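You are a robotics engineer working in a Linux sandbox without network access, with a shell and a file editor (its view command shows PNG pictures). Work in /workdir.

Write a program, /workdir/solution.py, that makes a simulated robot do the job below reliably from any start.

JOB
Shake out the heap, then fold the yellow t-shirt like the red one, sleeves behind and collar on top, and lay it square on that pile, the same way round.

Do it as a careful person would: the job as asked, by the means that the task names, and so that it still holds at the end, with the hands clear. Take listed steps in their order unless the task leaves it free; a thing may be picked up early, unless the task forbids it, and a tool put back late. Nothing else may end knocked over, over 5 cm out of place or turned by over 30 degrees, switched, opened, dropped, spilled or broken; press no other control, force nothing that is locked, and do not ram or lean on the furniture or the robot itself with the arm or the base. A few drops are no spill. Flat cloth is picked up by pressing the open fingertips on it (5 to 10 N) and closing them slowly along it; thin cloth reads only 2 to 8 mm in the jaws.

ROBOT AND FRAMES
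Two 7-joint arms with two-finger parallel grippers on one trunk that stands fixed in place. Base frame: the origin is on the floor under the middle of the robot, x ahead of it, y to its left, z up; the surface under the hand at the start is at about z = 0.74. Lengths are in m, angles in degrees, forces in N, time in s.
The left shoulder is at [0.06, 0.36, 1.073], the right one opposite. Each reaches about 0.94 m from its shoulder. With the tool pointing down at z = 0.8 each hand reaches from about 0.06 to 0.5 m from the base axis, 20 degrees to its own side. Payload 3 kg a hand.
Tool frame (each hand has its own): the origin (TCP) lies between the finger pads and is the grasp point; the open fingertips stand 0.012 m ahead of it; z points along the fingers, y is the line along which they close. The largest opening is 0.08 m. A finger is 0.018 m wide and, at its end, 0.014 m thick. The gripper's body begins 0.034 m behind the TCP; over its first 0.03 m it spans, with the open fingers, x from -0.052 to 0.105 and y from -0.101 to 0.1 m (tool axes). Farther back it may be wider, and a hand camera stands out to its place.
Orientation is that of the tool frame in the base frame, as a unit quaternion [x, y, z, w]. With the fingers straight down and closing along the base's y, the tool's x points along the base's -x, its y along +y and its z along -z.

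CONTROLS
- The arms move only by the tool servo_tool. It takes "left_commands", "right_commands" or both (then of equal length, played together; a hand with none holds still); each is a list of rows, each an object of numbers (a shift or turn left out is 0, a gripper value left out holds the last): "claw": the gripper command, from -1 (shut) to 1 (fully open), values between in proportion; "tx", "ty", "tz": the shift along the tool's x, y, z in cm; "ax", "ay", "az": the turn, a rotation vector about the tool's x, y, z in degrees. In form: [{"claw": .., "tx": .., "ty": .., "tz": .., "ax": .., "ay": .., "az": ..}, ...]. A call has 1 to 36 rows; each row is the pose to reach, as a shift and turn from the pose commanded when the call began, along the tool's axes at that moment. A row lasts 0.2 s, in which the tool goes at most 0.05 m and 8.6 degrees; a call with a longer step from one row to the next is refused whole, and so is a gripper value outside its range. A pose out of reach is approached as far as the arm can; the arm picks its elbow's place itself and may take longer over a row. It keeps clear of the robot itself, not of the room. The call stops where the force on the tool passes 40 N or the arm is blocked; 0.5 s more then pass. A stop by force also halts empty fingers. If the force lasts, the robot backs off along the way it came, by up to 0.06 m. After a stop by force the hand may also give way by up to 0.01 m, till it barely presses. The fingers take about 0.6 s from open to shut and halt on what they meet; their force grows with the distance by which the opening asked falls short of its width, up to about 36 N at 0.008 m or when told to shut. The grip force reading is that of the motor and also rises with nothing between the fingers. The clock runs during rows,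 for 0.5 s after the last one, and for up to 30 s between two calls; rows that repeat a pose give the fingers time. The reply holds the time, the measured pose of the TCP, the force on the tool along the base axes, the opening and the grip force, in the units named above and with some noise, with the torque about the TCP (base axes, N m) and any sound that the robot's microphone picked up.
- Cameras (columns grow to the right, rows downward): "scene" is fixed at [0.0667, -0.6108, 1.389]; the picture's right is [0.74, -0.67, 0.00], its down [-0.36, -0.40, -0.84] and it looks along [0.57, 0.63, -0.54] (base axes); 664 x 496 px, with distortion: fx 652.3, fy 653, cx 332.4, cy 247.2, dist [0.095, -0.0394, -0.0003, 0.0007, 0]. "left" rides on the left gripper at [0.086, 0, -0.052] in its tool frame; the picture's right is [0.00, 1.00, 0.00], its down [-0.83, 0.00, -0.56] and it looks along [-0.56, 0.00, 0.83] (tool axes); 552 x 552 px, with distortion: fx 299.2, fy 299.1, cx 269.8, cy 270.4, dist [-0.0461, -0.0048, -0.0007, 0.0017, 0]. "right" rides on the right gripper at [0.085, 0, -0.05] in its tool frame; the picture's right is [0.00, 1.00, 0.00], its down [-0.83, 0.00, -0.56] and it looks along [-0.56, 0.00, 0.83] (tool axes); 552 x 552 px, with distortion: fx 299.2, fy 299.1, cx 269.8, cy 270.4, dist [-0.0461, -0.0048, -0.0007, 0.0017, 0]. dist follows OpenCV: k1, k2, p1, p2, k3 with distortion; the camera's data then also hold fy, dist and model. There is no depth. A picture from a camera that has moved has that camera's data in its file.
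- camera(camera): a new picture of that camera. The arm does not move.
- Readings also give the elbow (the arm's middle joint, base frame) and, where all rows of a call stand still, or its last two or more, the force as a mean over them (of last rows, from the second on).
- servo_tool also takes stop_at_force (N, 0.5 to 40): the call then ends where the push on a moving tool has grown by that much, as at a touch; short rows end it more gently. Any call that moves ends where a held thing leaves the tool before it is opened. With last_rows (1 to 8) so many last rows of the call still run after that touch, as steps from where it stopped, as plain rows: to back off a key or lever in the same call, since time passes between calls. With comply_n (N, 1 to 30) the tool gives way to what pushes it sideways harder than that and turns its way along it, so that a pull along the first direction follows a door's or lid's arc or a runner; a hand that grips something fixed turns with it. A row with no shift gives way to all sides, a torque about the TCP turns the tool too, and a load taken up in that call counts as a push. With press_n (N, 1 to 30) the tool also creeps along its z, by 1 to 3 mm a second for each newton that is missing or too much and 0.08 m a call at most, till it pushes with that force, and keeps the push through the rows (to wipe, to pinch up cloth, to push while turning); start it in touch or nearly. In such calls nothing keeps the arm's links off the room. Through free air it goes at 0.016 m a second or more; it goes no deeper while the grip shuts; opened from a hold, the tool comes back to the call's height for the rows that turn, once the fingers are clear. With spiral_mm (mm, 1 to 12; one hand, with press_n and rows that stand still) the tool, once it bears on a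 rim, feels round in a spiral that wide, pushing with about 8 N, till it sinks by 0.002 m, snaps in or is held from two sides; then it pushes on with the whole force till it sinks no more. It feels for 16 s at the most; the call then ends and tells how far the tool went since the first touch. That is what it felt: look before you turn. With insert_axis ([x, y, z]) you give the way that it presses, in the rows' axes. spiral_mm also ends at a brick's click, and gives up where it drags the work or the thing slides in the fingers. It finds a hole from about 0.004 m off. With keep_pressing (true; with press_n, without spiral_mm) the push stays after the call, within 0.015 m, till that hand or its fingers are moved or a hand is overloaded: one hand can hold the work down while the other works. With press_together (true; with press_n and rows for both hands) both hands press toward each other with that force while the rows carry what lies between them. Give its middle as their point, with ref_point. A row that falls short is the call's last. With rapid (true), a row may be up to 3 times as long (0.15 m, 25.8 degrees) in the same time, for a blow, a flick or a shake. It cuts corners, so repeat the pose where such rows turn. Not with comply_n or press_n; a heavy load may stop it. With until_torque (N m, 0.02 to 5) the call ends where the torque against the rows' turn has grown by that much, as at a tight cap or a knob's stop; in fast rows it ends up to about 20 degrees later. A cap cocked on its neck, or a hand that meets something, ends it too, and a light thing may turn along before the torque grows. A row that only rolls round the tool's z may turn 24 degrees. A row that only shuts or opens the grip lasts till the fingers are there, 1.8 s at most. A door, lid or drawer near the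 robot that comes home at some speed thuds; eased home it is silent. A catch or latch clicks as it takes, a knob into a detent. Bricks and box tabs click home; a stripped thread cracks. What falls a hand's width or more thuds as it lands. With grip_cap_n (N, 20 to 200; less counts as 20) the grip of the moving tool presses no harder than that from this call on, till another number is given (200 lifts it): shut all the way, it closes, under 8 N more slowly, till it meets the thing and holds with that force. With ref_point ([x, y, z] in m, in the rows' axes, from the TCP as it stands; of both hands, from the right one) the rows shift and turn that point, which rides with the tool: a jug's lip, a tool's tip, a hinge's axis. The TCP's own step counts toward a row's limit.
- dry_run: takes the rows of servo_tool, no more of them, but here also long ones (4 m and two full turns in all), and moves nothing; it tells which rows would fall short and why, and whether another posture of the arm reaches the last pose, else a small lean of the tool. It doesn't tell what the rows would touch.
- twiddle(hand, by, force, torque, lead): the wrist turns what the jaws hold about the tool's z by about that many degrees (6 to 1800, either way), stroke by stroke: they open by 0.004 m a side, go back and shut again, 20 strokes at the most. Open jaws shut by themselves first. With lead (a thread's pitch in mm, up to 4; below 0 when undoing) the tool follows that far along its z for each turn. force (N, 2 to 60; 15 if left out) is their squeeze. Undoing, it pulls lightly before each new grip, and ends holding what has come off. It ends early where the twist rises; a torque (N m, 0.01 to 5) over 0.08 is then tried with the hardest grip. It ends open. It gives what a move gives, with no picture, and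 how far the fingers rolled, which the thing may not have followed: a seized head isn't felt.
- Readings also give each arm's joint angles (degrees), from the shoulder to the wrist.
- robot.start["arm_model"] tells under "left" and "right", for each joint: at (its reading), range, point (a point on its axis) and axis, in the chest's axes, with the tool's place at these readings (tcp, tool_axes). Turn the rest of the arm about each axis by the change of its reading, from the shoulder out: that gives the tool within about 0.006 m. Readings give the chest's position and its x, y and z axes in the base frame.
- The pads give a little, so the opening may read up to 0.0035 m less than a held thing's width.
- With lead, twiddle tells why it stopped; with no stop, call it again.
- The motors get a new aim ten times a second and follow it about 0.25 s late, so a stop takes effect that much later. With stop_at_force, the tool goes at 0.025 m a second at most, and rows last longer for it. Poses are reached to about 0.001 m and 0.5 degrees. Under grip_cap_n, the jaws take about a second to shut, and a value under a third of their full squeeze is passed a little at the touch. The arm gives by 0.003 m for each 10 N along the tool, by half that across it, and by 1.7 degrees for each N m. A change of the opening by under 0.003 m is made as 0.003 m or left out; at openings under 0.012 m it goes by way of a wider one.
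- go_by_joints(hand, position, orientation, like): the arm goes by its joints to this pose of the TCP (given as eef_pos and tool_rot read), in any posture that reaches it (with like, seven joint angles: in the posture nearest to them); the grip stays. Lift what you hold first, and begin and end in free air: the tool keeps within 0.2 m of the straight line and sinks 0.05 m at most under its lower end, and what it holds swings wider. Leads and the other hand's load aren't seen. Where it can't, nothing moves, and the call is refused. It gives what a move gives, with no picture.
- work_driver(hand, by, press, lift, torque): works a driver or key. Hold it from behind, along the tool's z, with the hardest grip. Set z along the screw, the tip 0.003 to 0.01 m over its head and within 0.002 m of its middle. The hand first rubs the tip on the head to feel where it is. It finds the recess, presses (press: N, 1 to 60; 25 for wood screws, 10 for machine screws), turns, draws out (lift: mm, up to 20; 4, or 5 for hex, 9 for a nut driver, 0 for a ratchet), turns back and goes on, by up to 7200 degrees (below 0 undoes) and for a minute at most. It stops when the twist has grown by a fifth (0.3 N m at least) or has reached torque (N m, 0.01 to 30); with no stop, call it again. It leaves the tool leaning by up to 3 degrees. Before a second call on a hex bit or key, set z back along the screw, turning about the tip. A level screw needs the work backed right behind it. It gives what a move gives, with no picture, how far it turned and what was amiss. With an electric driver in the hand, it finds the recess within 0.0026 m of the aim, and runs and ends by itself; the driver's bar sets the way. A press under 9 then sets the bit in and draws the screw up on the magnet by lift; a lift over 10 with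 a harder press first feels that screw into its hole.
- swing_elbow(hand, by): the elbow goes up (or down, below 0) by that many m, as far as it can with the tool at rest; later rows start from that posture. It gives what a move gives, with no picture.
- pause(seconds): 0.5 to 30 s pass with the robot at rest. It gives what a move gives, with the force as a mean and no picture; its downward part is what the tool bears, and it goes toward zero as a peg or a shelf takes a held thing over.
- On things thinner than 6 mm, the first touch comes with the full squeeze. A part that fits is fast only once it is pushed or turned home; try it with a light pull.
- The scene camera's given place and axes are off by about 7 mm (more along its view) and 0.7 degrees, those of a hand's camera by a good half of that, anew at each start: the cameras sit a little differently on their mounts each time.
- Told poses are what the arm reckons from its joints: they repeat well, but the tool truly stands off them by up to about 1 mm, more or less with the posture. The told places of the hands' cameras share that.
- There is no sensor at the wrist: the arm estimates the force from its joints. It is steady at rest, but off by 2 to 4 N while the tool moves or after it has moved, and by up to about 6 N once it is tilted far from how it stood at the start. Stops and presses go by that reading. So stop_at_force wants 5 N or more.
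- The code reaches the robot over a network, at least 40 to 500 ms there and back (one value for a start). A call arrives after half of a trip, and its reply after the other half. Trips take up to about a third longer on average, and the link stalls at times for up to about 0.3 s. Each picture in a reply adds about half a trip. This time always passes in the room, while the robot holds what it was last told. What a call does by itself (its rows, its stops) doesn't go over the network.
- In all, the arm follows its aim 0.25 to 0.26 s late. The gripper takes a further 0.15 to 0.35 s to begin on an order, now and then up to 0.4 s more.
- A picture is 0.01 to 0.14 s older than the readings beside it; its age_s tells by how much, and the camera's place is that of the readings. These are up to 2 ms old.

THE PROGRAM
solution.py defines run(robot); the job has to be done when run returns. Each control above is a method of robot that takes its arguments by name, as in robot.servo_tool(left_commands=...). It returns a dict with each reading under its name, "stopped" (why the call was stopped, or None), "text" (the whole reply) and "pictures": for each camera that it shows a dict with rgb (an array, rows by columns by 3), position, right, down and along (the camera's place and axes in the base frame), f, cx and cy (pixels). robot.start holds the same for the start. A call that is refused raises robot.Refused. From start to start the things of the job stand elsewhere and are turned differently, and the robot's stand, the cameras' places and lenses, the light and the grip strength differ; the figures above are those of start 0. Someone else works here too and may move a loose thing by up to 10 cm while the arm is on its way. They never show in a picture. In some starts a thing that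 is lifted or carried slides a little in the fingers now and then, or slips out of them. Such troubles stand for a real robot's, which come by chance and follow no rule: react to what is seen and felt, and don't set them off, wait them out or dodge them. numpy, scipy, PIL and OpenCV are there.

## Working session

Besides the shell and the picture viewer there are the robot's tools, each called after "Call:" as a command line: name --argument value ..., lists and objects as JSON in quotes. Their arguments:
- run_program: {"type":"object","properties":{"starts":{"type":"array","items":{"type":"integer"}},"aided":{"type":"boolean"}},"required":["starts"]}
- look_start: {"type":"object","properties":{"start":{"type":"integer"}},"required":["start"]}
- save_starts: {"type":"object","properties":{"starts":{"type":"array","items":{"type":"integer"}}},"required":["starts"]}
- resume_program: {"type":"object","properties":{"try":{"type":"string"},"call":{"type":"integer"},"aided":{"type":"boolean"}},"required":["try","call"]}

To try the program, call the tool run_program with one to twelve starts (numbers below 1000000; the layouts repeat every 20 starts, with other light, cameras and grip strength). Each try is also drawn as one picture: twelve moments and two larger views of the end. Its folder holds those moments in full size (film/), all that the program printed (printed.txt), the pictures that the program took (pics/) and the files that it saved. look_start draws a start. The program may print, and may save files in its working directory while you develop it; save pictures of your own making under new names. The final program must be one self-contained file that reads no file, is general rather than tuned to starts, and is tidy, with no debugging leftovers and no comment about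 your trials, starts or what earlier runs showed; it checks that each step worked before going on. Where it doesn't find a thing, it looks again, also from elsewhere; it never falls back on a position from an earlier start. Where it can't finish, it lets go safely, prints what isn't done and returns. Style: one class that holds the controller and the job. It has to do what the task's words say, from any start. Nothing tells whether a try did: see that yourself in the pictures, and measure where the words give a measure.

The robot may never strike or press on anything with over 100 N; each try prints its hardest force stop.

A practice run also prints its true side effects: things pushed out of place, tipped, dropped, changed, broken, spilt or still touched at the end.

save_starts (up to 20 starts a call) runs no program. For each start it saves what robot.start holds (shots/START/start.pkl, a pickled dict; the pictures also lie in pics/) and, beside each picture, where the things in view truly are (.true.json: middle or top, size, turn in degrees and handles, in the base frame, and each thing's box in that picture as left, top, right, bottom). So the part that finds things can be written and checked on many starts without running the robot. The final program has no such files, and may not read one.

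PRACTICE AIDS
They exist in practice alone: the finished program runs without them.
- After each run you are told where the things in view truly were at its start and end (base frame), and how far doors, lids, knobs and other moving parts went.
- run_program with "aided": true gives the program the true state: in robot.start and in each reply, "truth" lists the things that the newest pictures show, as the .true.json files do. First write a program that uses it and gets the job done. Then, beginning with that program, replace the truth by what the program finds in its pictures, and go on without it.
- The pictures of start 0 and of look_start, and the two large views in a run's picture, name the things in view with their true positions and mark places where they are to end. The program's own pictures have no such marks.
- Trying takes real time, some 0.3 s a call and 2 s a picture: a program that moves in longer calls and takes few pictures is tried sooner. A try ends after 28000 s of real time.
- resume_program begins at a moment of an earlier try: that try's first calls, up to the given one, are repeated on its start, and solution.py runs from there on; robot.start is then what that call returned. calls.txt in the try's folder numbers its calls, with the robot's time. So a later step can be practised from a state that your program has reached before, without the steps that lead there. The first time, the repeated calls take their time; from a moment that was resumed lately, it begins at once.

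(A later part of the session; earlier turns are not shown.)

```bash
cd /workdir && sed -n 620,900p dev/core.py; cat dev/wrap.py dev/b.sh
```

```text
    def fold_side(self, hand, shirt, mask, part):
        """Fold one side's "hem" or "sleeve" in over the back, or tuck in a "tip" that sticks out.

        Tells whether there was anything to do. On a shirt that was turned over the sleeves lie doubled on top
        and spring back a little, so they are folded deeper.
        """
        neck, axis, out = shirt["neck"], shirt["axis"], SIDE[hand] * across(shirt["axis"])
        stations = {"hem": [shirt["length"] - 0.04], "sleeve": [0.135, 0.145], "tip": np.linspace(0.05, 0.23, 19)}[part]
        reach = np.abs(self.sides(mask, neck, axis, stations)[:, int(hand == "left")])
        station, width = stations[reach.argmax()], reach.max() - 0.003
        fold = self.pile_size[1] / 2 + 0.004
        if part == "tip":
            fold = np.abs(self.sides(mask, neck, axis, [0.25, 0.28])[:, int(hand == "left")]).mean()
            needed, inset, target = width > fold + 0.012, np.clip(width - fold, 0.018, 0.03), station * axis
        elif part == "sleeve":
            needed, inset = width > fold + 0.045, 0.03
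            target = 0.11 * axis + (2 * (fold - 0.007 * shirt["turned"]) - width) * out
        else:
            needed, inset, target = width > fold + 0.04, 0.03, station * axis + (2 * fold - width) * out
        if needed:
            self.flap({hand: (neck + station * axis + width * out, neck + target, heading(axis))}, mask, inset, 0.85, 0.012)
        return needed

    def fold_sides(self, shirt):
        """Fold both sides in over the back, first at the hem and then at the sleeves."""
        self.get_ready(right=ELBOW_UP)
        for _ in range(7):
            _, mask = self.see_shirt()
            if norm(np.mean(self.neck_points(mask, shirt["neck"], shirt["axis"]), axis=0) - shirt["neck"]) > 0.025:
                raise RuntimeError("the shirt has shifted")
            if not any(sum(self.fold_side(hand, shirt, mask, part) for hand in HANDS) for part in ("hem", "sleeve", "tip")):
                return

    def check_shape(self, picture, height, lengths, slack, taper=0.035):
        """Measure the folded shirt, and make sure that it has the pile's width, one of these lengths and straight sides."""
        shape = self.oblong(self.cloth_mask(picture, height))
        excess = shape["limits"] - self.pile_size[1] / 2
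        if not (-0.005 - slack < np.median(excess.sum(1)) < 0.025 + slack
                and lengths[0] - slack < shape["length"] < lengths[1] + slack):
            raise RuntimeError("the fold has not the size of the pile")
        if (excess.max(0) - np.median(excess, axis=0)).max() > 0.013 + slack or np.ptp(excess.sum(1)) > taper + slack:
            raise RuntimeError("the fold is not square")
        return shape

    def fold_across(self, slack):
        """Carry the collar end over the hem, which brings the front up."""
        for _ in range(4):
            picture, mask = self.see_shirt(0.012)
            if self.oblong(mask)["length"] < 0.39:
                lengths = self.pile_size[0] + np.array([-0.008, 0.036])
                return self.check_shape(picture, PACKET_HEIGHT, lengths, slack + 0.005)
            strip = self.check_shape(picture, 0.012, (0.39, 0.47), slack + 0.002, taper=0.055)
            axis = direction(strip["heading"])
            neck = strip["centre"] - strip["length"] / 2 * axis
            folds = {h: (neck + 0.015 * axis + SIDE[h] * 0.07 * across(axis),
                         neck + (2 * self.pile_size[0] + 0.044) * axis + SIDE[h] * 0.073 * across(axis),
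                         strip["heading"] - SIDE[h] * 90.0) for h in HANDS}
            self.get_ready(left=ELBOW_UP, right=ELBOW_OUT)
            self.flap(folds, mask, 0.036, 0.6, 0.018, lean=8.0, thickness=0.008)
        raise RuntimeError("the collar end cannot be picked up")

    # ---------------------------------------------------------------- stacking

    def push_pose(self, centre, angle, side, gap, height):
        """The right hand with its open fingertips beside the pile, to push it to the left (1) or the right (-1)."""
        way, lean = side * across(direction(angle)), 12.0 if side > 0 else 27.0
        cos, sin = direction(lean)
        behind = self.pile_size[1] / 2 + 0.011 + gap + 0.009 * cos + 0.012 * sin
        return dict(at=self.over(centre - behind * way, height + 0.012 * cos + 0.009 * sin),
                    yaw=angle - side * 90.0, lean=lean * way, claw=OPEN)

    def push_pile(self, mask, goal, angle):
        """Steer the pile to a place, always pushing square to its side."""
        (start, turned), side = self.pile, np.sign(goal[1] - self.pile[0][1])
        ends = sorted([(start[1], start[0], turned), (goal[1], goal[0], angle)])
        y, x, angles = np.transpose(ends)
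        course = CubicHermiteSpline(y, x, -np.tan(np.radians(angles)))
        poses = [(np.array([course(at), at]), -np.degrees(np.arctan(course(at, 1))))
                 for at in np.linspace(start[1], goal[1], 2 + int(abs(goal[1] - start[1]) / 0.04))]
        self.go({"right": [self.push_pose(*poses[0], side, 0.025, height) for height in (0.18, 0.075)]})
        if self.has_moved("right", mask, *self.pile_top(), start, 0.15):
            return
        self.home = self.home or self.pile
        if self.move({"right": [self.push_pose(*poses[0], side, gap, 0.002) for gap in (0.025, 0.008)]}, step=0.018, settle=0):
            self.move({"right": [self.push_pose(*pose, side, 0.0, 0.002) for pose in poses[1:]]}, step=0.016)
        back = np.r_[-side * across(direction(self.yaw["right"] + side * 90.0)), 0.0]
        self.pile = (self.place("right")[:2] - 0.11 * back[:2], angle)
        self.go({"right": [dict(at=self.place("right") + 0.02 * back + [0, 0, 0.01]),
                           dict(at=self.place("right") + 0.03 * back + [0, 0, 0.15])]}, step=0.048, settle=0)

    def slide_pile(self, goal, angle, tolerance, run_up):
        """Slide the pile to a place; where it is too near to be steered, it is first backed off by run_up."""
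        self.get_ready(right=ELBOW_UP)
        for _ in range(8):
            picture, mask = self.see_pile()
            miss, turn = np.abs(goal - self.pile[0]), abs(angle - self.pile[1])
            if miss.max() < tolerance and turn < 300.0 * tolerance:
                return picture
            if miss[1] > 3.0 * miss[0] + 0.005 * turn:
                self.push_pile(mask, goal, angle)
            else:
                self.push_pile(mask, goal + (0.0, run_up), angle)
        raise RuntimeError("the pile does not slide to its place")

    def fetch_pile(self, packet):
        """Slide the pile in front of the folded shirt, where both hands reach it."""
        goal = packet["centre"] - (packet["length"] / 2 + 0.165) * direction(packet["heading"])
        self.slide_pile(np.array([max(goal[0], self.near + 0.055), goal[1]]), packet["heading"], 0.022, -0.22)

    def take_packet(self):
        """Take the folded shirt by the corners of its fold; gives the picture that it was found in."""
        for _ in range(4):
            picture, mask = self.see_shirt(0.015)
            packet = self.oblong(mask)
            axis, asides = direction(packet["heading"]), [SIDE[h] * 0.07 for h in HANDS]
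            depths = self.sides(mask, packet["centre"], across(axis), asides)[:, 1]
            grips = {h: self.edge_grip(packet["centre"] + aside * across(axis) - depth * axis, axis, 0.028, 0.036,
                                       packet["heading"] - SIDE[h] * 90.0, (0.0, -SIDE[h] * 8.0))
                     for h, aside, depth in zip(HANDS, asides, depths)}
            self.get_ready(left=ELBOW_UP, right=ELBOW_OUT)
            if self.pinch(grips, mask, 0.036, 0.012):
                return picture
        raise RuntimeError("the folded shirt cannot be picked up")

    def pile_creep(self):
        """How far the pile has been dragged along by the shirt, as the hands' cameras see its near end."""
        creeps = []
        for hand in HANDS:
            end = self.grid[self.largest(self.colours(self.picture(hand), PILE_HEIGHT - 0.008)["red"])]
            if len(end) > 100:
                creeps.append(np.percentile((self.pile[0] - end) @ direction(self.pile[1]), 99) - self.pile_size[0] / 2)
        creeps = [creep for creep in creeps if -0.012 < creep < 0.04]
        return float(np.mean(creeps)) if creeps else 0.0

    def stack(self):
        """Draw the folded shirt onto the pile, following the pile where that gives way."""
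        pile = self.oblong(self.cloth_mask(self.take_packet(), PILE_HEIGHT, "red"))
        self.pile, way = (pile["centre"], pile["heading"]), direction(pile["heading"])
        half = norm(self.place("left") - self.place("right")) / 2 + 0.002

        def above(hand, ahead, height):
            at = self.pile[0] + (ahead - self.pile_size[0] / 2) * way + SIDE[hand] * half * across(way)
            return dict(at=self.over(at, PILE_HEIGHT + height), yaw=self.pile[1] - SIDE[hand] * 90.0,
                        lean=(0.0, -SIDE[hand] * 8.0))

        self.go({h: [dict(at=self.place(h) + [0.0, 0.0, 0.05]), dict(at=self.place(h) + [-0.02, 0.0, 0.085]),
                     above(h, 0.11, 0.065), above(h, 0.045, 0.05)] for h in HANDS}, step=0.03)
        self.pile = (self.pile[0] - self.pile_creep() * way, self.pile[1])
        self.go({h: [above(h, 0.021, 0.04), above(h, 0.012, 0.026)] for h in HANDS}, step=0.02)
        self.let_go(HANDS, opening=0.04)

    def check_stack(self, slack):
        """Make sure that the shirt covers the pile, neatly folded and with its collar on top."""
        self.stacked = False
        picture, height = self.look(self.pile[0], 0.36), PILE_HEIGHT + PACKET_HEIGHT - 0.004
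        packet = self.check_shape(picture, height, self.pile_size[0] + np.array([-0.004, 0.024]), slack + 0.002)
        way = direction(packet["heading"])
        red = self.grid[self.colours(picture, PILE_HEIGHT)["red"]] - packet["centre"]
        beyond = (np.abs(red @ np.c_[way, across(way)]) - np.divide(self.pile_size, 2)).max(1)
        if np.count_nonzero((beyond > 0.022 + slack) & (beyond < 0.1)) > 25:
            raise RuntimeError("the shirt does not lie square on the pile")
        neck = packet["centre"] + packet["length"] / 2 * way
        if self.neckline(picture, neck, -way, height + 0.004, 0.015 + slack) < 0.045 - slack:
            raise RuntimeError("the collar does not show in the middle")
        self.stacked = True

    def uncover_pile(self):
        """Lift a badly laid shirt from the pile, back to the work place."""
        for _ in range(4):
            mask = self.cloth_mask(self.look(self.pile[0], 0.36), PILE_HEIGHT + 0.012)
            points = self.grid[cv2.erode(mask.astype(np.uint8), np.ones((11, 11), np.uint8)) > 0]
            distance = np.linalg.norm(points - self.pile[0], axis=1)
            if not (distance < 0.095).any():
                return
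            self.get_ready(right=ELBOW_UP)
            grip = dict(at=points[distance.argmin()], yaw=0.0, lean=(0, 0), draw=(0, 0))
            if self.pinch({"right": grip}, mask, 0.04, PILE_HEIGHT + 0.01):
                first, last = ((self.near + 0.36, self.middle + aside) for aside in (0.07, -0.17))
                self.move({"right": [dict(at=self.over(at, height)) for at, height in
                                     ((grip["at"], 0.42), (first, 0.42), (first, 0.26), (last, 0.05))]}, step=0.07)
                self.let_go(["right"])
        raise RuntimeError("the shirt lies badly on the pile")

    # --------------------------------------------------------------------- job

    def restore_pile(self):
        """Have the pile where it stood at first, with nothing on it but a neatly folded shirt."""
        if self.pile is None:
            self.survey()
            self.see_pile()
        elif not self.stacked:
            self.uncover_pile()
        if self.home:
            self.slide_pile(*self.home, 0.021, 0.22)
            self.home = None

    def finish(self, slack):
        """Do what is left of the job; slack widens the tolerances."""
        self.restore_pile()
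        if not self.stacked:
            self.fold_sides(self.lay_flat())
            self.fetch_pile(self.fold_across(slack))
            self.stack()
            self.check_stack(slack)
            self.restore_pile()
        self.check_stack(slack + 0.004)

    def succeeds(self, step, *arguments):
        """Run a step; after a failure the hands let go."""
        try:
            step(*arguments)
            return True
        except (RuntimeError, self.robot.Refused) as trouble:
            print("Trouble:", trouble)
            self.put_down()
            return False

    def do_job(self):
        if any(self.succeeds(self.finish, slack) for slack in (0.0, 0.0, 0.003, 0.006, 0.012)):
            print("Done: the yellow t-shirt lies folded on the pile.")
        else:
            print("Not done: the yellow t-shirt does not lie neatly folded on the pile.")
            if not self.succeeds(self.restore_pile):
                print("Not done: the pile may not stand where it stood.")
        self.move({h: [dict(at=self.place(h) + [0, 0, 0.03]), self.rest(h)] for h in HANDS})


def run(robot):
    ShirtFolder(robot).do_job()

import time, pickle, traceback, inspect
LOG = open('log.txt', 'w')
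def log(*a): print(*a, file=LOG, flush=True)
def short(v):
    if isinstance(v, dict): return '{' + ' '.join(f'{k}={short(x)}' for k, x in v.items() if k not in ('rgb', 'inward', 'index')) + '}' if 'rgb' not in v else 'pic'
    if isinstance(v, np.ndarray) and v.shape == (15, 2): return '|'.join(','.join(f'{x*1000:.0f}' for x in c[::2]) for c in v.T[::-1])
    if isinstance(v, np.ndarray): return 'mask' if v.size > 40 else str(np.round(v, 3).tolist()).replace(' ', '')
    if isinstance(v, (list, tuple)): return '[' + ','.join(map(short, v)) + ']'
    if isinstance(v, float): return f'{v:.3f}'
    return str(v)
LIMIT = 700
class Late(BaseException): pass
class Proxy:
    def __init__(s, r):
        s.r = r; s.start = r.start; s.Refused = r.Refused; s.t0 = time.time(); s.truth = r.start.get('truth'); s.n = 0; s.late = False; s.shots = []
    def shirt(s):
        for o in (s.truth or []):
            if 'yellow' in o['name']: return o
    def __getattr__(s, name):
        def f(**k):
            who = [fr.function for fr in inspect.stack(0)[1:12] if fr.function not in ('play', 'move', 'go', 'picture', 'carry', 'run', '<module>', '<genexpr>', 'traced', 'overview', 'do_job', 'finish', 'succeeds', '_run_code', '_run_module_as_main')][:3]
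            if s.late: raise Late()
            try: rep = getattr(s.r, name)(**k)
            except s.r.Refused as e: log('REFUSED', who, e); raise
            s.n += 1
            s.late = rep.get('time', 0) > LIMIT
            if rep.get('truth'): s.truth = rep['truth']
            if name == 'camera':
                c = k['camera']; o = s.shirt()
                s.shots.append(dict(n=s.n, cam=c, who=who, pic={a: b for a, b in rep['pictures'][c].items() if a != 'rgb'}, truth=s.truth))
                pickle.dump(s.shots, open('shots.pkl', 'wb'))
                log(s.n, 'CAM', len(s.shots), c, '/'.join(who), *([o['lies_open'], 'top', o['top_z'], o['own_corners'], o['neck']] if o else []))
            elif 'time' in rep:
                odd = [l[:200] for l in rep['text'].split('\n') if any(w in l for w in ('reach', 'sound', 'short', 'left the', 'thud'))]
                log(s.n, '/'.join(who), f"t={rep['time']} r={time.time()-s.t0:.0f}", *[f"{h[0].upper()}{np.round(rep[h+'_eef_pos'],3).tolist()} F{rep[h+'_contact_force']} g{rep[h+'_finger_gap']*1000:.1f} j{rep.get(h+'_joint angles',[0]*7)[0]:.0f},{rep.get(h+'_joint angles',[0]*7)[4]:.0f}".replace(', ', ',') for h in HANDS if name != 'servo_tool' or h + '_commands' in k], ('STOP ' + rep['stopped'][:130]) if rep['stopped'] else '', *odd)
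            return rep
        return f
def trace(name):
    g = getattr(ShirtFolder, name)
    def traced(self, *a, **k):
        try: r = g(self, *a, **k)
        except RuntimeError as e: log('  !', name, e); raise
        log('  =', name, short([x for x in a if isinstance(x, str)] or ''), short([self.near, self.far, self.left, self.camera_tilt] if name == 'survey' else r)) if name != 'has_moved' or r else 0; return r
    setattr(ShirtFolder, name, traced)
for _n in 'survey has_moved find_hem flat_shirt neckline spread pull_taut lay_flat fold_sides fold_across fetch_pile stack check_stack restore_pile uncover_pile check_shape pile_creep'.split():
    if hasattr(ShirtFolder, _n): trace(_n)
def begin(robot):
    """Controller for a fresh or resumed try."""
    st = robot.start
    if 'arm_model' not in st:
        st['arm_model'] = {h: dict(point=[[0.06, 0.36 * SIDE[h], 0.0]]) for h in HANDS}
    st.setdefault('chest position', [0, 0, 1.073])
    px = Proxy(robot); f = ShirtFolder(px)
    for h in HANDS:
        f.read_attitude(h, [np.r_[f.place(h), -SIDE[h] * 60.0, 0, 0]])
    return px, f
def run(robot):
    px, f = begin(robot)
    try: f.do_job()
    except Late: print('dev time limit')
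def known(f, near, far, left, tilt=(0, 0, 0)):
    f.near, f.far, f.left, f.camera_tilt = near, far, left, np.array(tilt, float); f.middle = min(left - 0.235, 0.0); f.pile_size = (0.211, 0.17)
#!/bin/bash
cat /workdir/dev/core.py /workdir/dev/wrap.py - > /workdir/solution.py
```

```bash
cd /workdir && for s in 72 75; do echo "== $s"; grep -E "^  (=|!)|CAM" runs/029_start$s/log.txt | grep -v has_moved | cut -c1-230 | head -90; done
```

```text
== 72
2 CAM 1 right look/survey/restore_pile 0.2 top 0.851 [[0.553, -0.144, 0.741], [0.481, -0.154, 0.741], [0.425, -0.051, 0.741], [0.529, -0.226, 0.741]] [0.39, -0.127, 0.745]
4 CAM 2 right look/survey/restore_pile 0.2 top 0.851 [[0.553, -0.144, 0.741], [0.481, -0.154, 0.741], [0.425, -0.051, 0.741], [0.529, -0.226, 0.741]] [0.39, -0.127, 0.745]
  = survey  [0.261,0.843,0.269,[-0.008,-0.006,0.0]]
6 CAM 3 right look/see_pile/restore_pile 0.2 top 0.851 [[0.553, -0.144, 0.741], [0.481, -0.154, 0.741], [0.425, -0.051, 0.741], [0.529, -0.226, 0.741]] [0.39, -0.127, 0.745]
  = restore_pile  None
8 CAM 4 right look/see_shirt/lay_flat 0.2 top 0.851 [[0.553, -0.144, 0.741], [0.481, -0.154, 0.741], [0.425, -0.051, 0.741], [0.529, -0.226, 0.741]] [0.39, -0.127, 0.745]
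  = flat_shirt  None
  = find_hem  None
  = pull_taut  0.448
  = spread [inward] [[0.324,0.223],[0.322,-0.225]]
22 CAM 6 right look/see_shirt/lay_flat 0.63 top 0.772 [[0.56, -0.165, 0.742], [0.567, 0.145, 0.744], [0.331, 0.237, 0.754], [0.306, -0.198, 0.747]] [0.424, 0.012, 0.742]
  = flat_shirt  None
  = find_hem  [{at=[0.564,-0.164] sharp=0.581},{at=[0.568,0.148] sharp=0.646}]
  = pull_taut  0.304
  = spread [outward] [[0.707,0.152],[0.707,-0.153]]
35 CAM 8 right look/see_shirt/lay_flat 0.94 top 0.775 [[0.689, -0.158, 0.751], [0.704, 0.157, 0.747], [0.353, 0.213, 0.749], [0.364, -0.215, 0.75]] [0.279, 0.007, 0.742]
  = flat_shirt  {neck=[0.272,0.013] axis=[0.999,-0.033] length=0.431}
37 CAM 9 right look/lay_flat 0.94 top 0.775 [[0.689, -0.158, 0.751], [0.704, 0.157, 0.747], [0.353, 0.213, 0.749], [0.364, -0.215, 0.75]] [0.279, 0.007, 0.742]
  = neckline  0.111
  = find_hem  None
  = pull_taut  0.305
  = spread [sideways] [[0.347,0.03],[0.653,0.029]]
50 CAM 11 right look/see_shirt/lay_flat 0.64 top 0.793 [[0.67, 0.018, 0.747], [0.365, 0.046, 0.747], [0.332, -0.223, 0.741], [0.683, -0.175, 0.741]] [0.505, -0.206, 0.742]
  = flat_shirt  None
  = find_hem  None
  = pull_taut  0.304
  = spread [outward] [[0.706,0.153],[0.706,-0.152]]
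62 CAM 13 right look/see_shirt/lay_flat 0.89 top 0.766 [[0.69, 0.142, 0.76], [0.705, -0.161, 0.756], [0.361, -0.116, 0.76], [0.369, 0.121, 0.758]] [0.289, 0.0, 0.742]
  = flat_shirt  {neck=[0.282,0.01] axis=[0.999,-0.044] length=0.439}
64 CAM 14 right look/lay_flat 0.89 top 0.766 [[0.69, 0.142, 0.76], [0.705, -0.161, 0.756], [0.361, -0.116, 0.76], [0.369, 0.121, 0.758]] [0.289, 0.0, 0.742]
  = neckline  0.014
  = lay_flat  {neck=[0.282,0.01] axis=[0.999,-0.044] length=0.439 turned=True}
68 CAM 15 right look/see_shirt/fold_sides 0.89 top 0.766 [[0.69, 0.142, 0.76], [0.705, -0.161, 0.756], [0.361, -0.116, 0.76], [0.369, 0.121, 0.758]] [0.289, 0.0, 0.742]
82 CAM 18 right look/see_shirt/fold_sides 0.72 top 0.771 [[0.689, 0.016, 0.755], [0.707, -0.035, 0.755], [0.372, -0.116, 0.76], [0.38, 0.117, 0.758]] [0.295, 0.001, 0.743]
96 CAM 21 right look/see_shirt/fold_sides 0.5 top 0.785 [[0.69, 0.009, 0.751], [0.705, -0.029, 0.756], [0.361, 0.018, 0.763], [0.373, 0.035, 0.745]] [0.295, -0.002, 0.742]
  = fold_sides  None
98 CAM 22 right look/see_shirt/fold_across 0.5 top 0.785 [[0.69, 0.009, 0.751], [0.705, -0.029, 0.756], [0.361, 0.018, 0.763], [0.373, 0.035, 0.745]] [0.295, -0.002, 0.742]
  = check_shape  {centre=[0.51,0.006] heading=-1.334 length=0.443 limits=92,93,90,89,91,86,83,76|90,93,92,89,87,86,81,80}
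108 CAM 24 right look/see_shirt/fold_across 0.31 top 0.792 [[0.689, 0.012, 0.751], [0.706, -0.035, 0.748], [0.645, -0.043, 0.747], [0.704, 0.039, 0.748]] [0.757, 0.033, 0.742]
  ! check_shape the fold has not the size of the pile
  ! fold_across the fold has not the size of the pile
110 CAM 25 right look/uncover_pile/restore_pile 0.31 top 0.792 [[0.689, 0.012, 0.751], [0.706, -0.035, 0.748], [0.645, -0.043, 0.747], [0.704, 0.039, 0.748]] [0.757, 0.033, 0.742]
  = uncover_pile  None
  = restore_pile  None
112 CAM 26 right look/see_shirt/lay_flat 0.31 top 0.792 [[0.689, 0.012, 0.751], [0.706, -0.035, 0.748], [0.645, -0.043, 0.747], [0.704, 0.039, 0.748]] [0.757, 0.033, 0.742]
  = flat_shirt  None
  = find_hem  None
  = pull_taut  0.499
  = spread [inward] [[0.319,0.238],[0.322,-0.259]]
126 CAM 28 right look/see_shirt/lay_flat 0.25 top 0.835 [[0.542, -0.124, 0.75], [0.539, -0.189, 0.747], [0.501, -0.155, 0.757], [0.57, -0.091, 0.742]] [0.589, -0.108, 0.742]
  = flat_shirt  None
  = find_hem  None
  = pull_taut  0.478
  = spread [inward] [[0.32,0.24],[0.322,-0.238]]
139 CAM 30 right look/see_shirt/lay_flat 0.5 top 0.771 [[0.505, -0.113, 0.751], [0.357, -0.249, 0.758], [0.521, -0.06, 0.748], [0.409, 0.204, 0.745]] [0.377, 0.148, 0.747]
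  = flat_shirt  None
  = find_hem  [{at=[0.318,-0.266] sharp=0.696},{at=[0.524,-0.07] sharp=0.535}]
  = pull_taut  0.304
  = spread [outward] [[0.706,0.151],[0.706,-0.155]]
152 CAM 32 right look/see_shirt/lay_flat 0.83 top 0.771 [[0.482, -0.141, 0.742], [0.714, -0.145, 0.745], [0.697, 0.15, 0.756], [0.248, -0.012, 0.747]] [0.439, 0.153, 0.742]
  = flat_shirt  None
  = find_hem  None
  = pull_taut  0.305
  = spread [outward] [[0.705,0.152],[0.704,-0.152]]
165 CAM 34 right look/see_shirt/lay_flat 0.94 top 0.762 [[0.413, -0.215, 0.741], [0.694, -0.16, 0.752], [0.699, 0.159, 0.756], [0.232, 0.026, 0.743]] [0.441, 0.169, 0.742]
  = flat_shirt  None
  = find_hem  None
  = pull_taut  0.305
  = spread [outward] [[0.706,0.152],[0.705,-0.154]]
178 CAM 36 right look/see_shirt/lay_flat 0.96 top 0.763 [[0.416, -0.258, 0.742], [0.695, -0.161, 0.754], [0.695, 0.161, 0.753], [0.23, 0.033, 0.729]] [0.441, 0.176, 0.742]
  = flat_shirt  None
  = find_hem  [{at=[0.414,-0.262] sharp=0.707},{at=[0.708,-0.166] sharp=0.543}]
  = pull_taut  0.304
  = spread [outward] [[0.707,0.153],[0.708,-0.152]]
191 CAM 38 right look/see_shirt/lay_flat 0.92 top 0.783 [[0.697, -0.153, 0.742], [0.704, 0.158, 0.744], [0.357, 0.211, 0.753], [0.347, -0.192, 0.745]] [0.278, 0.01, 0.742]
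  = flat_shirt  {neck=[0.273,0.01] axis=[1.0,-0.021] length=0.433}
193 CAM 39 right look/lay_flat 0.92 top 0.783 [[0.697, -0.153, 0.742], [0.704, 0.158, 0.744], [0.357, 0.211, 0.753], [0.347, -0.192, 0.745]] [0.278, 0.01, 0.742]
  = neckline  0.154
  = find_hem  None
  = pull_taut  0.305
  = spread [sideways] [[0.348,0.031],[0.654,0.028]]
206 CAM 41 right look/see_shirt/lay_flat 0.62 top 0.782 [[0.653, 0.011, 0.742], [0.344, 0.024, 0.75], [0.318, -0.217, 0.741], [0.689, -0.199, 0.741]] [0.501, -0.185, 0.741]
  = flat_shirt  None
  = find_hem  None
  = pull_taut  0.305
  = spread [outward] [[0.706,0.152],[0.706,-0.154]]
218 CAM 43 right look/see_shirt/lay_flat 0.93 top 0.767 [[0.71, 0.14, 0.757], [0.713, -0.163, 0.752], [0.358, -0.144, 0.76], [0.352, 0.157, 0.752]] [0.288, -0.004, 0.742]
  = flat_shirt  {neck=[0.28,0.005] axis=[1.0,-0.021] length=0.443}
220 CAM 44 right look/lay_flat 0.93 top 0.767 [[0.71, 0.14, 0.757], [0.713, -0.163, 0.752], [0.358, -0.144, 0.76], [0.352, 0.157, 0.752]] [0.288, -0.004, 0.742]
  = neckline  0.017
== 75
2 CAM 1 right look/survey/restore_pile 0.2 top 0.851 [[0.553, -0.194, 0.741], [0.481, -0.204, 0.741], [0.425, -0.101, 0.741], [0.529, -0.276, 0.741]] [0.39, -0.177, 0.745]
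4 CAM 2 right look/survey/restore_pile 0.2 top 0.851 [[0.553, -0.194, 0.741], [0.481, -0.204, 0.741], [0.425, -0.101, 0.741], [0.529, -0.276, 0.741]] [0.39, -0.177, 0.745]
  = survey  [0.266,0.832,0.210,[0.001,0.003,0.0]]
6 CAM 3 right look/see_pile/restore_pile 0.2 top 0.851 [[0.553, -0.194, 0.741], [0.481, -0.204, 0.741], [0.425, -0.101, 0.741], [0.529, -0.276, 0.741]] [0.39, -0.177, 0.745]
8 CAM 4 right look/see_pile/restore_pile 0.2 top 0.851 [[0.553, -0.194, 0.741], [0.481, -0.204, 0.741], [0.425, -0.101, 0.741], [0.529, -0.276, 0.741]] [0.39, -0.177, 0.745]
  = restore_pile  None
10 CAM 5 right look/see_shirt/lay_flat 0.2 top 0.851 [[0.553, -0.194, 0.741], [0.481, -0.204, 0.741], [0.425, -0.101, 0.741], [0.529, -0.276, 0.741]] [0.39, -0.177, 0.745]
  = flat_shirt  None
  = find_hem  None
  = pull_taut  0.422
  = spread [inward] [[0.325,0.18],[0.325,-0.242]]
24 CAM 7 right look/see_shirt/lay_flat 0.63 top 0.769 [[0.535, -0.229, 0.742], [0.573, 0.08, 0.747], [0.332, 0.194, 0.75], [0.332, -0.228, 0.75]] [0.44, -0.026, 0.742]
  = flat_shirt  None
  = find_hem  [{at=[0.538,-0.222] sharp=0.548},{at=[0.572,0.08] sharp=0.615}]
  = pull_taut  0.303
  = spread [outward] [[0.712,0.13],[0.712,-0.177]]
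37 CAM 9 right look/see_shirt/lay_flat 0.94 top 0.781 [[0.717, -0.181, 0.745], [0.713, 0.139, 0.75], [0.354, 0.17, 0.748], [0.367, -0.243, 0.749]] [0.287, -0.015, 0.742]
  = flat_shirt  {neck=[0.287,-0.007] axis=[1.0,-0.03] length=0.424}
39 CAM 10 right look/lay_flat 0.94 top 0.781 [[0.717, -0.181, 0.745], [0.713, 0.139, 0.75], [0.354, 0.17, 0.748], [0.367, -0.243, 0.749]] [0.287, -0.015, 0.742]
  = neckline  0.053
  = find_hem  None
  = pull_taut  0.304
  = spread [sideways] [[0.352,0.032],[0.655,0.031]]
52 CAM 12 right look/see_shirt/lay_flat 0.68 top 0.786 [[0.675, 0.013, 0.742], [0.378, 0.04, 0.741], [0.328, -0.246, 0.741], [0.672, -0.174, 0.741]] [0.494, -0.203, 0.745]
  = flat_shirt  None
  = find_hem  None
  = pull_taut  0.305
  = spread [outward] [[0.71,0.128],[0.709,-0.178]]
64 CAM 14 right look/see_shirt/lay_flat 0.9 top 0.763 [[0.689, 0.124, 0.748], [0.684, -0.182, 0.752], [0.387, -0.175, 0.758], [0.402, 0.2, 0.75]] [0.313, -0.043, 0.742]
  = flat_shirt  None
  = find_hem  [{at=[0.702,-0.192] sharp=0.585},{at=[0.708,0.126] sharp=0.678}]
  = pull_taut  0.290
  = spread [outward] [[0.711,0.122],[0.711,-0.169]]
77 CAM 16 right look/see_shirt/lay_flat 0.91 top 0.766 [[0.73, 0.115, 0.762], [0.717, -0.176, 0.747], [0.397, -0.195, 0.758], [0.371, 0.132, 0.743]] [0.319, -0.052, 0.742]
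  = flat_shirt  None
  = find_hem  None
  = pull_taut  0.283
  = spread [outward] [[0.709,0.116],[0.71,-0.166]]
90 CAM 18 right look/see_shirt/lay_flat 0.9 top 0.769 [[0.698, 0.132, 0.746], [0.709, -0.174, 0.746], [0.404, -0.272, 0.749], [0.351, 0.138, 0.75]] [0.308, -0.081, 0.742]
  = flat_shirt  None
  = find_hem  None
  = pull_taut  0.305
  = spread [outward] [[0.708,0.127],[0.708,-0.178]]
103 CAM 20 right look/see_shirt/lay_flat 0.89 top 0.772 [[0.702, 0.123, 0.742], [0.703, -0.185, 0.751], [0.393, -0.203, 0.743], [0.367, 0.147, 0.744]] [0.311, -0.071, 0.742]
  = flat_shirt  {neck=[0.304,-0.067] axis=[0.998,0.069] length=0.411}
105 CAM 21 right look/lay_flat 0.89 top 0.772 [[0.702, 0.123, 0.742], [0.703, -0.185, 0.751], [0.393, -0.203, 0.743], [0.367, 0.147, 0.744]] [0.311, -0.071, 0.742]
  = neckline  0.010
  = lay_flat  {neck=[0.304,-0.067] axis=[0.998,0.069] length=0.411 turned=True}
109 CAM 22 right look/see_shirt/fold_sides 0.89 top 0.772 [[0.702, 0.123, 0.742], [0.703, -0.185, 0.751], [0.393, -0.203, 0.743], [0.367, 0.147, 0.744]] [0.311, -0.071, 0.742]
123 CAM 25 right look/see_shirt/fold_sides 0.68 top 0.78 [[0.685, -0.016, 0.779], [0.693, -0.078, 0.778], [0.406, -0.198, 0.741], [0.398, 0.141, 0.744]] [0.313, -0.068, 0.742]
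137 CAM 28 right look/see_shirt/fold_sides 0.46 top 0.788 [[0.685, -0.022, 0.769], [0.694, -0.074, 0.775], [0.377, -0.089, 0.76], [0.391, -0.06, 0.757]] [0.313, -0.068, 0.742]
  = fold_sides  None
139 CAM 29 right look/see_shirt/fold_across 0.46 top 0.788 [[0.685, -0.022, 0.769], [0.694, -0.074, 0.775], [0.377, -0.089, 0.76], [0.391, -0.06, 0.757]] [0.313, -0.068, 0.742]
  = check_shape  {centre=[0.515,-0.049] heading=3.383 length=0.415 limits=81,81,82,83,84,83,85,82|81,82,81,81,82,85,84,83}
149 CAM 31 right look/see_shirt/fold_across 0.26 top 0.778 [[0.691, -0.019, 0.759], [0.707, -0.065, 0.754], [0.647, -0.125, 0.76], [0.702, -0.048, 0.752]] [0.767, -0.039, 0.742]
  = check_shape  {centre=[0.657,-0.039] heading=3.364 length=0.217 limits=85,84,83,82,80,79,76,77|84,84,84,83,82,77,76,78}
  = fold_across  {centre=[0.657,-0.039] heading=3.364 length=0.217 limits=85,84,83,82,80,79,76,77|84,84,84,83,82,77,76,78}
153 CAM 32 right look/see_pile/slide_pile 0.26 top 0.778 [[0.691, -0.019, 0.759], [0.707, -0.065, 0.754], [0.647, -0.125, 0.76], [0.702, -0.048, 0.752]] [0.767, -0.039, 0.742]
161 CAM 34 right look/see_pile/slide_pile 0.26 top 0.778 [[0.691, -0.019, 0.759], [0.707, -0.065, 0.754], [0.647, -0.125, 0.76], [0.702, -0.048, 0.752]] [0.767, -0.039, 0.742]
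  = fetch_pile  None
163 CAM 35 right look/see_shirt/take_packet 0.26 top 0.778 [[0.691, -0.019, 0.759], [0.707, -0.065, 0.754], [0.647, -0.125, 0.76], [0.702, -0.048, 0.752]] [0.767, -0.039, 0.742]
171 CAM 37 left pile_creep/stack 0.24 top 0.835 [[0.461, -0.024, 0.797], [0.486, -0.074, 0.793], [0.426, -0.142, 0.798], [0.471, -0.054, 0.79]] [0.52, -0.041, 0.769]
172 CAM 38 right pile_creep/stack 0.24 top 0.835 [[0.461, -0.024, 0.797], [0.486, -0.074, 0.793], [0.426, -0.142, 0.798], [0.471, -0.054, 0.791]] [0.52, -0.041, 0.769]
  = pile_creep  0.005
  = stack  None
176 CAM 39 right look/check_stack 0.26 top 0.816 [[0.429, -0.027, 0.796], [0.454, -0.076, 0.794], [0.395, -0.144, 0.798], [0.44, -0.056, 0.791]] [0.495, -0.043, 0.781]
  = check_shape  {centre=[0.397,-0.053] heading=8.055 length=0.210 limits=84,84,84,83,80,82,83,85|83,83,84,83,82,82,83,83}
  = neckline  0.076
  = check_stack  None
180 CAM 40 right look/see_pile/slide_pile 0.26 top 0.816 [[0.429, -0.027, 0.796], [0.454, -0.076, 0.794], [0.395, -0.144, 0.798], [0.44, -0.056, 0.791]] [0.495, -0.043, 0.781]
188 CAM 42 right look/see_pile/slide_pile 0.26 top 0.816 [[0.487, -0.597, 0.796], [0.507, -0.648, 0.794], [0.443, -0.711, 0.798], [0.495, -0.627, 0.791]] [0.551, -0.619, 0.78]
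  = restore_pile  None
190 CAM 43 right look/check_stack 0.26 top 0.816 [[0.487, -0.597, 0.796], [0.507, -0.648, 0.794], [0.443, -0.711, 0.798], [0.495, -0.627, 0.791]] [0.551, -0.619, 0.78]
  = check_shape  {centre=[0.452,-0.62] heading=2.672 length=0.211 limits=84,85,84,83,82,83,84,86|83,83,84,85,82,83,84,85}
  = neckline  0.078
  = check_stack  None
```

```bash
cd /workdir && cat dev/seq.py dev/off.py dev/chk.py; python dev/seq.py 029 2.4 6 72:0:400
```

```text
"""seq.py run_start res first count [per_row] -> all overviews of a lane"""
import sys,os; sys.path.insert(0,'/workdir/dev')
from off import *
res=float(sys.argv[2])/1000; W=.3; T=[]; per=int(sys.argv[3])
for spec in sys.argv[4:]:
    k,a,b=spec.split(':'); f=ctl(f'{sys.argv[1]}_{k}')
    g=np.stack(np.meshgrid(np.arange(f.near+.55,f.near-.07,-res)[:int(.6/res)],np.arange(f.middle+W,f.middle-W-.01,-res)[:int(2*W/res)],indexing='ij'),-1)
    for s in [s for s in shots(f'{sys.argv[1]}_{k}') if 'see_shirt' in s['who'] and int(a)<=s['n']<=int(b)]:
        t=f.top_view(s['pic'],.008,g); t=(t*min(1.3,215/np.percentile(t[...,0],97))).clip(0,255).astype('u1'); cv2.putText(t,f"{k}:{s['n']}",(3,14),0,.5,(255,255,255),1); T.append(t)
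while len(T)%per: T.append(T[0]*0)
Image.fromarray(np.vstack([np.hstack(T[i:i+per]) for i in range(0,len(T),per)])).save('/workdir/pics/m.png')
"""Offline helpers: a controller without a robot and the pictures of a run."""
import sys,glob,pickle,numpy as np
from PIL import Image
sys.path.insert(0,'/workdir/dev')
from core import *
class _R: start=pickle.load(open('/workdir/shots/0/start.pkl','rb'))
def ctl(run=None):
    f=ShirtFolder(_R); f.near,f.far,f.left=.26,.83,.3
    if run:
        l=[l for p in ['/workdir/runs/'+run.replace('_','_start')+'/log.txt']+sorted(glob.glob('/workdir/runs/*_start'+run.split('_')[1]+'/log.txt'))[::-1] for l in open(p) if '= survey' in l][0]
        f.near,f.far,f.left,t=eval(l.split('survey')[1]); f.camera_tilt=np.array(t)
    f.middle=min(f.left-.235,0); return f
def shots(run):
    tilt=ctl(run).camera_tilt if run>='023' else 0; run='/workdir/runs/'+run.replace('_','_start')
    S=pickle.load(open(run+'/shots.pkl','rb')); F=[p for p in sorted(glob.glob(run+'/pics/*.png')) if '/000_' not in p]
    for s,p in zip(S,F):
        s['file']=p; s['pic']={k:(np.array(v) if isinstance(v,list) else v) for k,v in s['pic'].items()}; s['pic']['rgb']=np.array(Image.open(p).convert('RGB'))
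        if 'look' in s['who'] and 'survey' not in s['who']: s['pic']['position']=s['pic']['position']-tilt*(s['pic']['position'][2]-.74)
        s['shirt']=next((o for o in s['truth'] or [] if 'yellow' in o['name']),None)
    return S
"""chk.py run -> check_stack measures on the check_stack pictures"""
import sys,glob; sys.path.insert(0,'/workdir/dev')
from off import *
for d in sorted(glob.glob(f'/workdir/runs/{sys.argv[1]}_start*'),key=lambda d:int(d.split('start')[1])):
    k=d.split('start')[1]; f=ctl(f'{sys.argv[1]}_{k}'); S=shots(f'{sys.argv[1]}_{k}')
    p=[s for s in S if 'see_pile' in s['who']][0]
    top=f.oblong(f.cloth_mask(p['pic'],PILE_HEIGHT,'red')); f.pile_size=(top['length'],float(np.median(top['limits'].sum(1))))
    for s in [s for s in S if 'check_stack' in s['who'] and s['cam']=='right']:
        pic=s['pic']; h=PILE_HEIGHT+PACKET_HEIGHT-.004
        mask=f.cloth_mask(pic,h); sh=f.oblong(mask); ex=sh['limits']-f.pile_size[1]/2
        way=direction(sh['heading'])
        red=f.grid[f.colours(pic,PILE_HEIGHT)['red']]-sh['centre']
        beyond=(np.abs(red@np.c_[way,across(way)])-np.divide(f.pile_size,2)).max(1)
        b=np.sort(beyond[beyond<.1]); 
        neck=sh['centre']+sh['length']/2*way; best=max((f.neckline(pic,neck+a*across(way),-way,h+.004,0.0),a) for a in np.arange(-.03,.031,.005))
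        f.look=lambda *a,**k: pic; f.pile=(sh['centre'],0)
        try: f.check_stack(0); r='OK'
        except RuntimeError as e: r=str(e)
        print(k,s['n'],'pile %.3f %.3f'%f.pile_size,'len %.3f'%sh['length'],'wid+ %.3f'%np.median(ex.sum(1)),'bump %.3f'%(ex.max(0)-np.median(ex,axis=0)).max(),'ptp %.3f'%np.ptp(ex.sum(1)),'red %.3f'%(b[-26] if len(b)>26 else -1),'best %.3f at %.3f'%best,'line %.3f'%f.neckline(pic,neck,-way,h+.004,.015),r)
```

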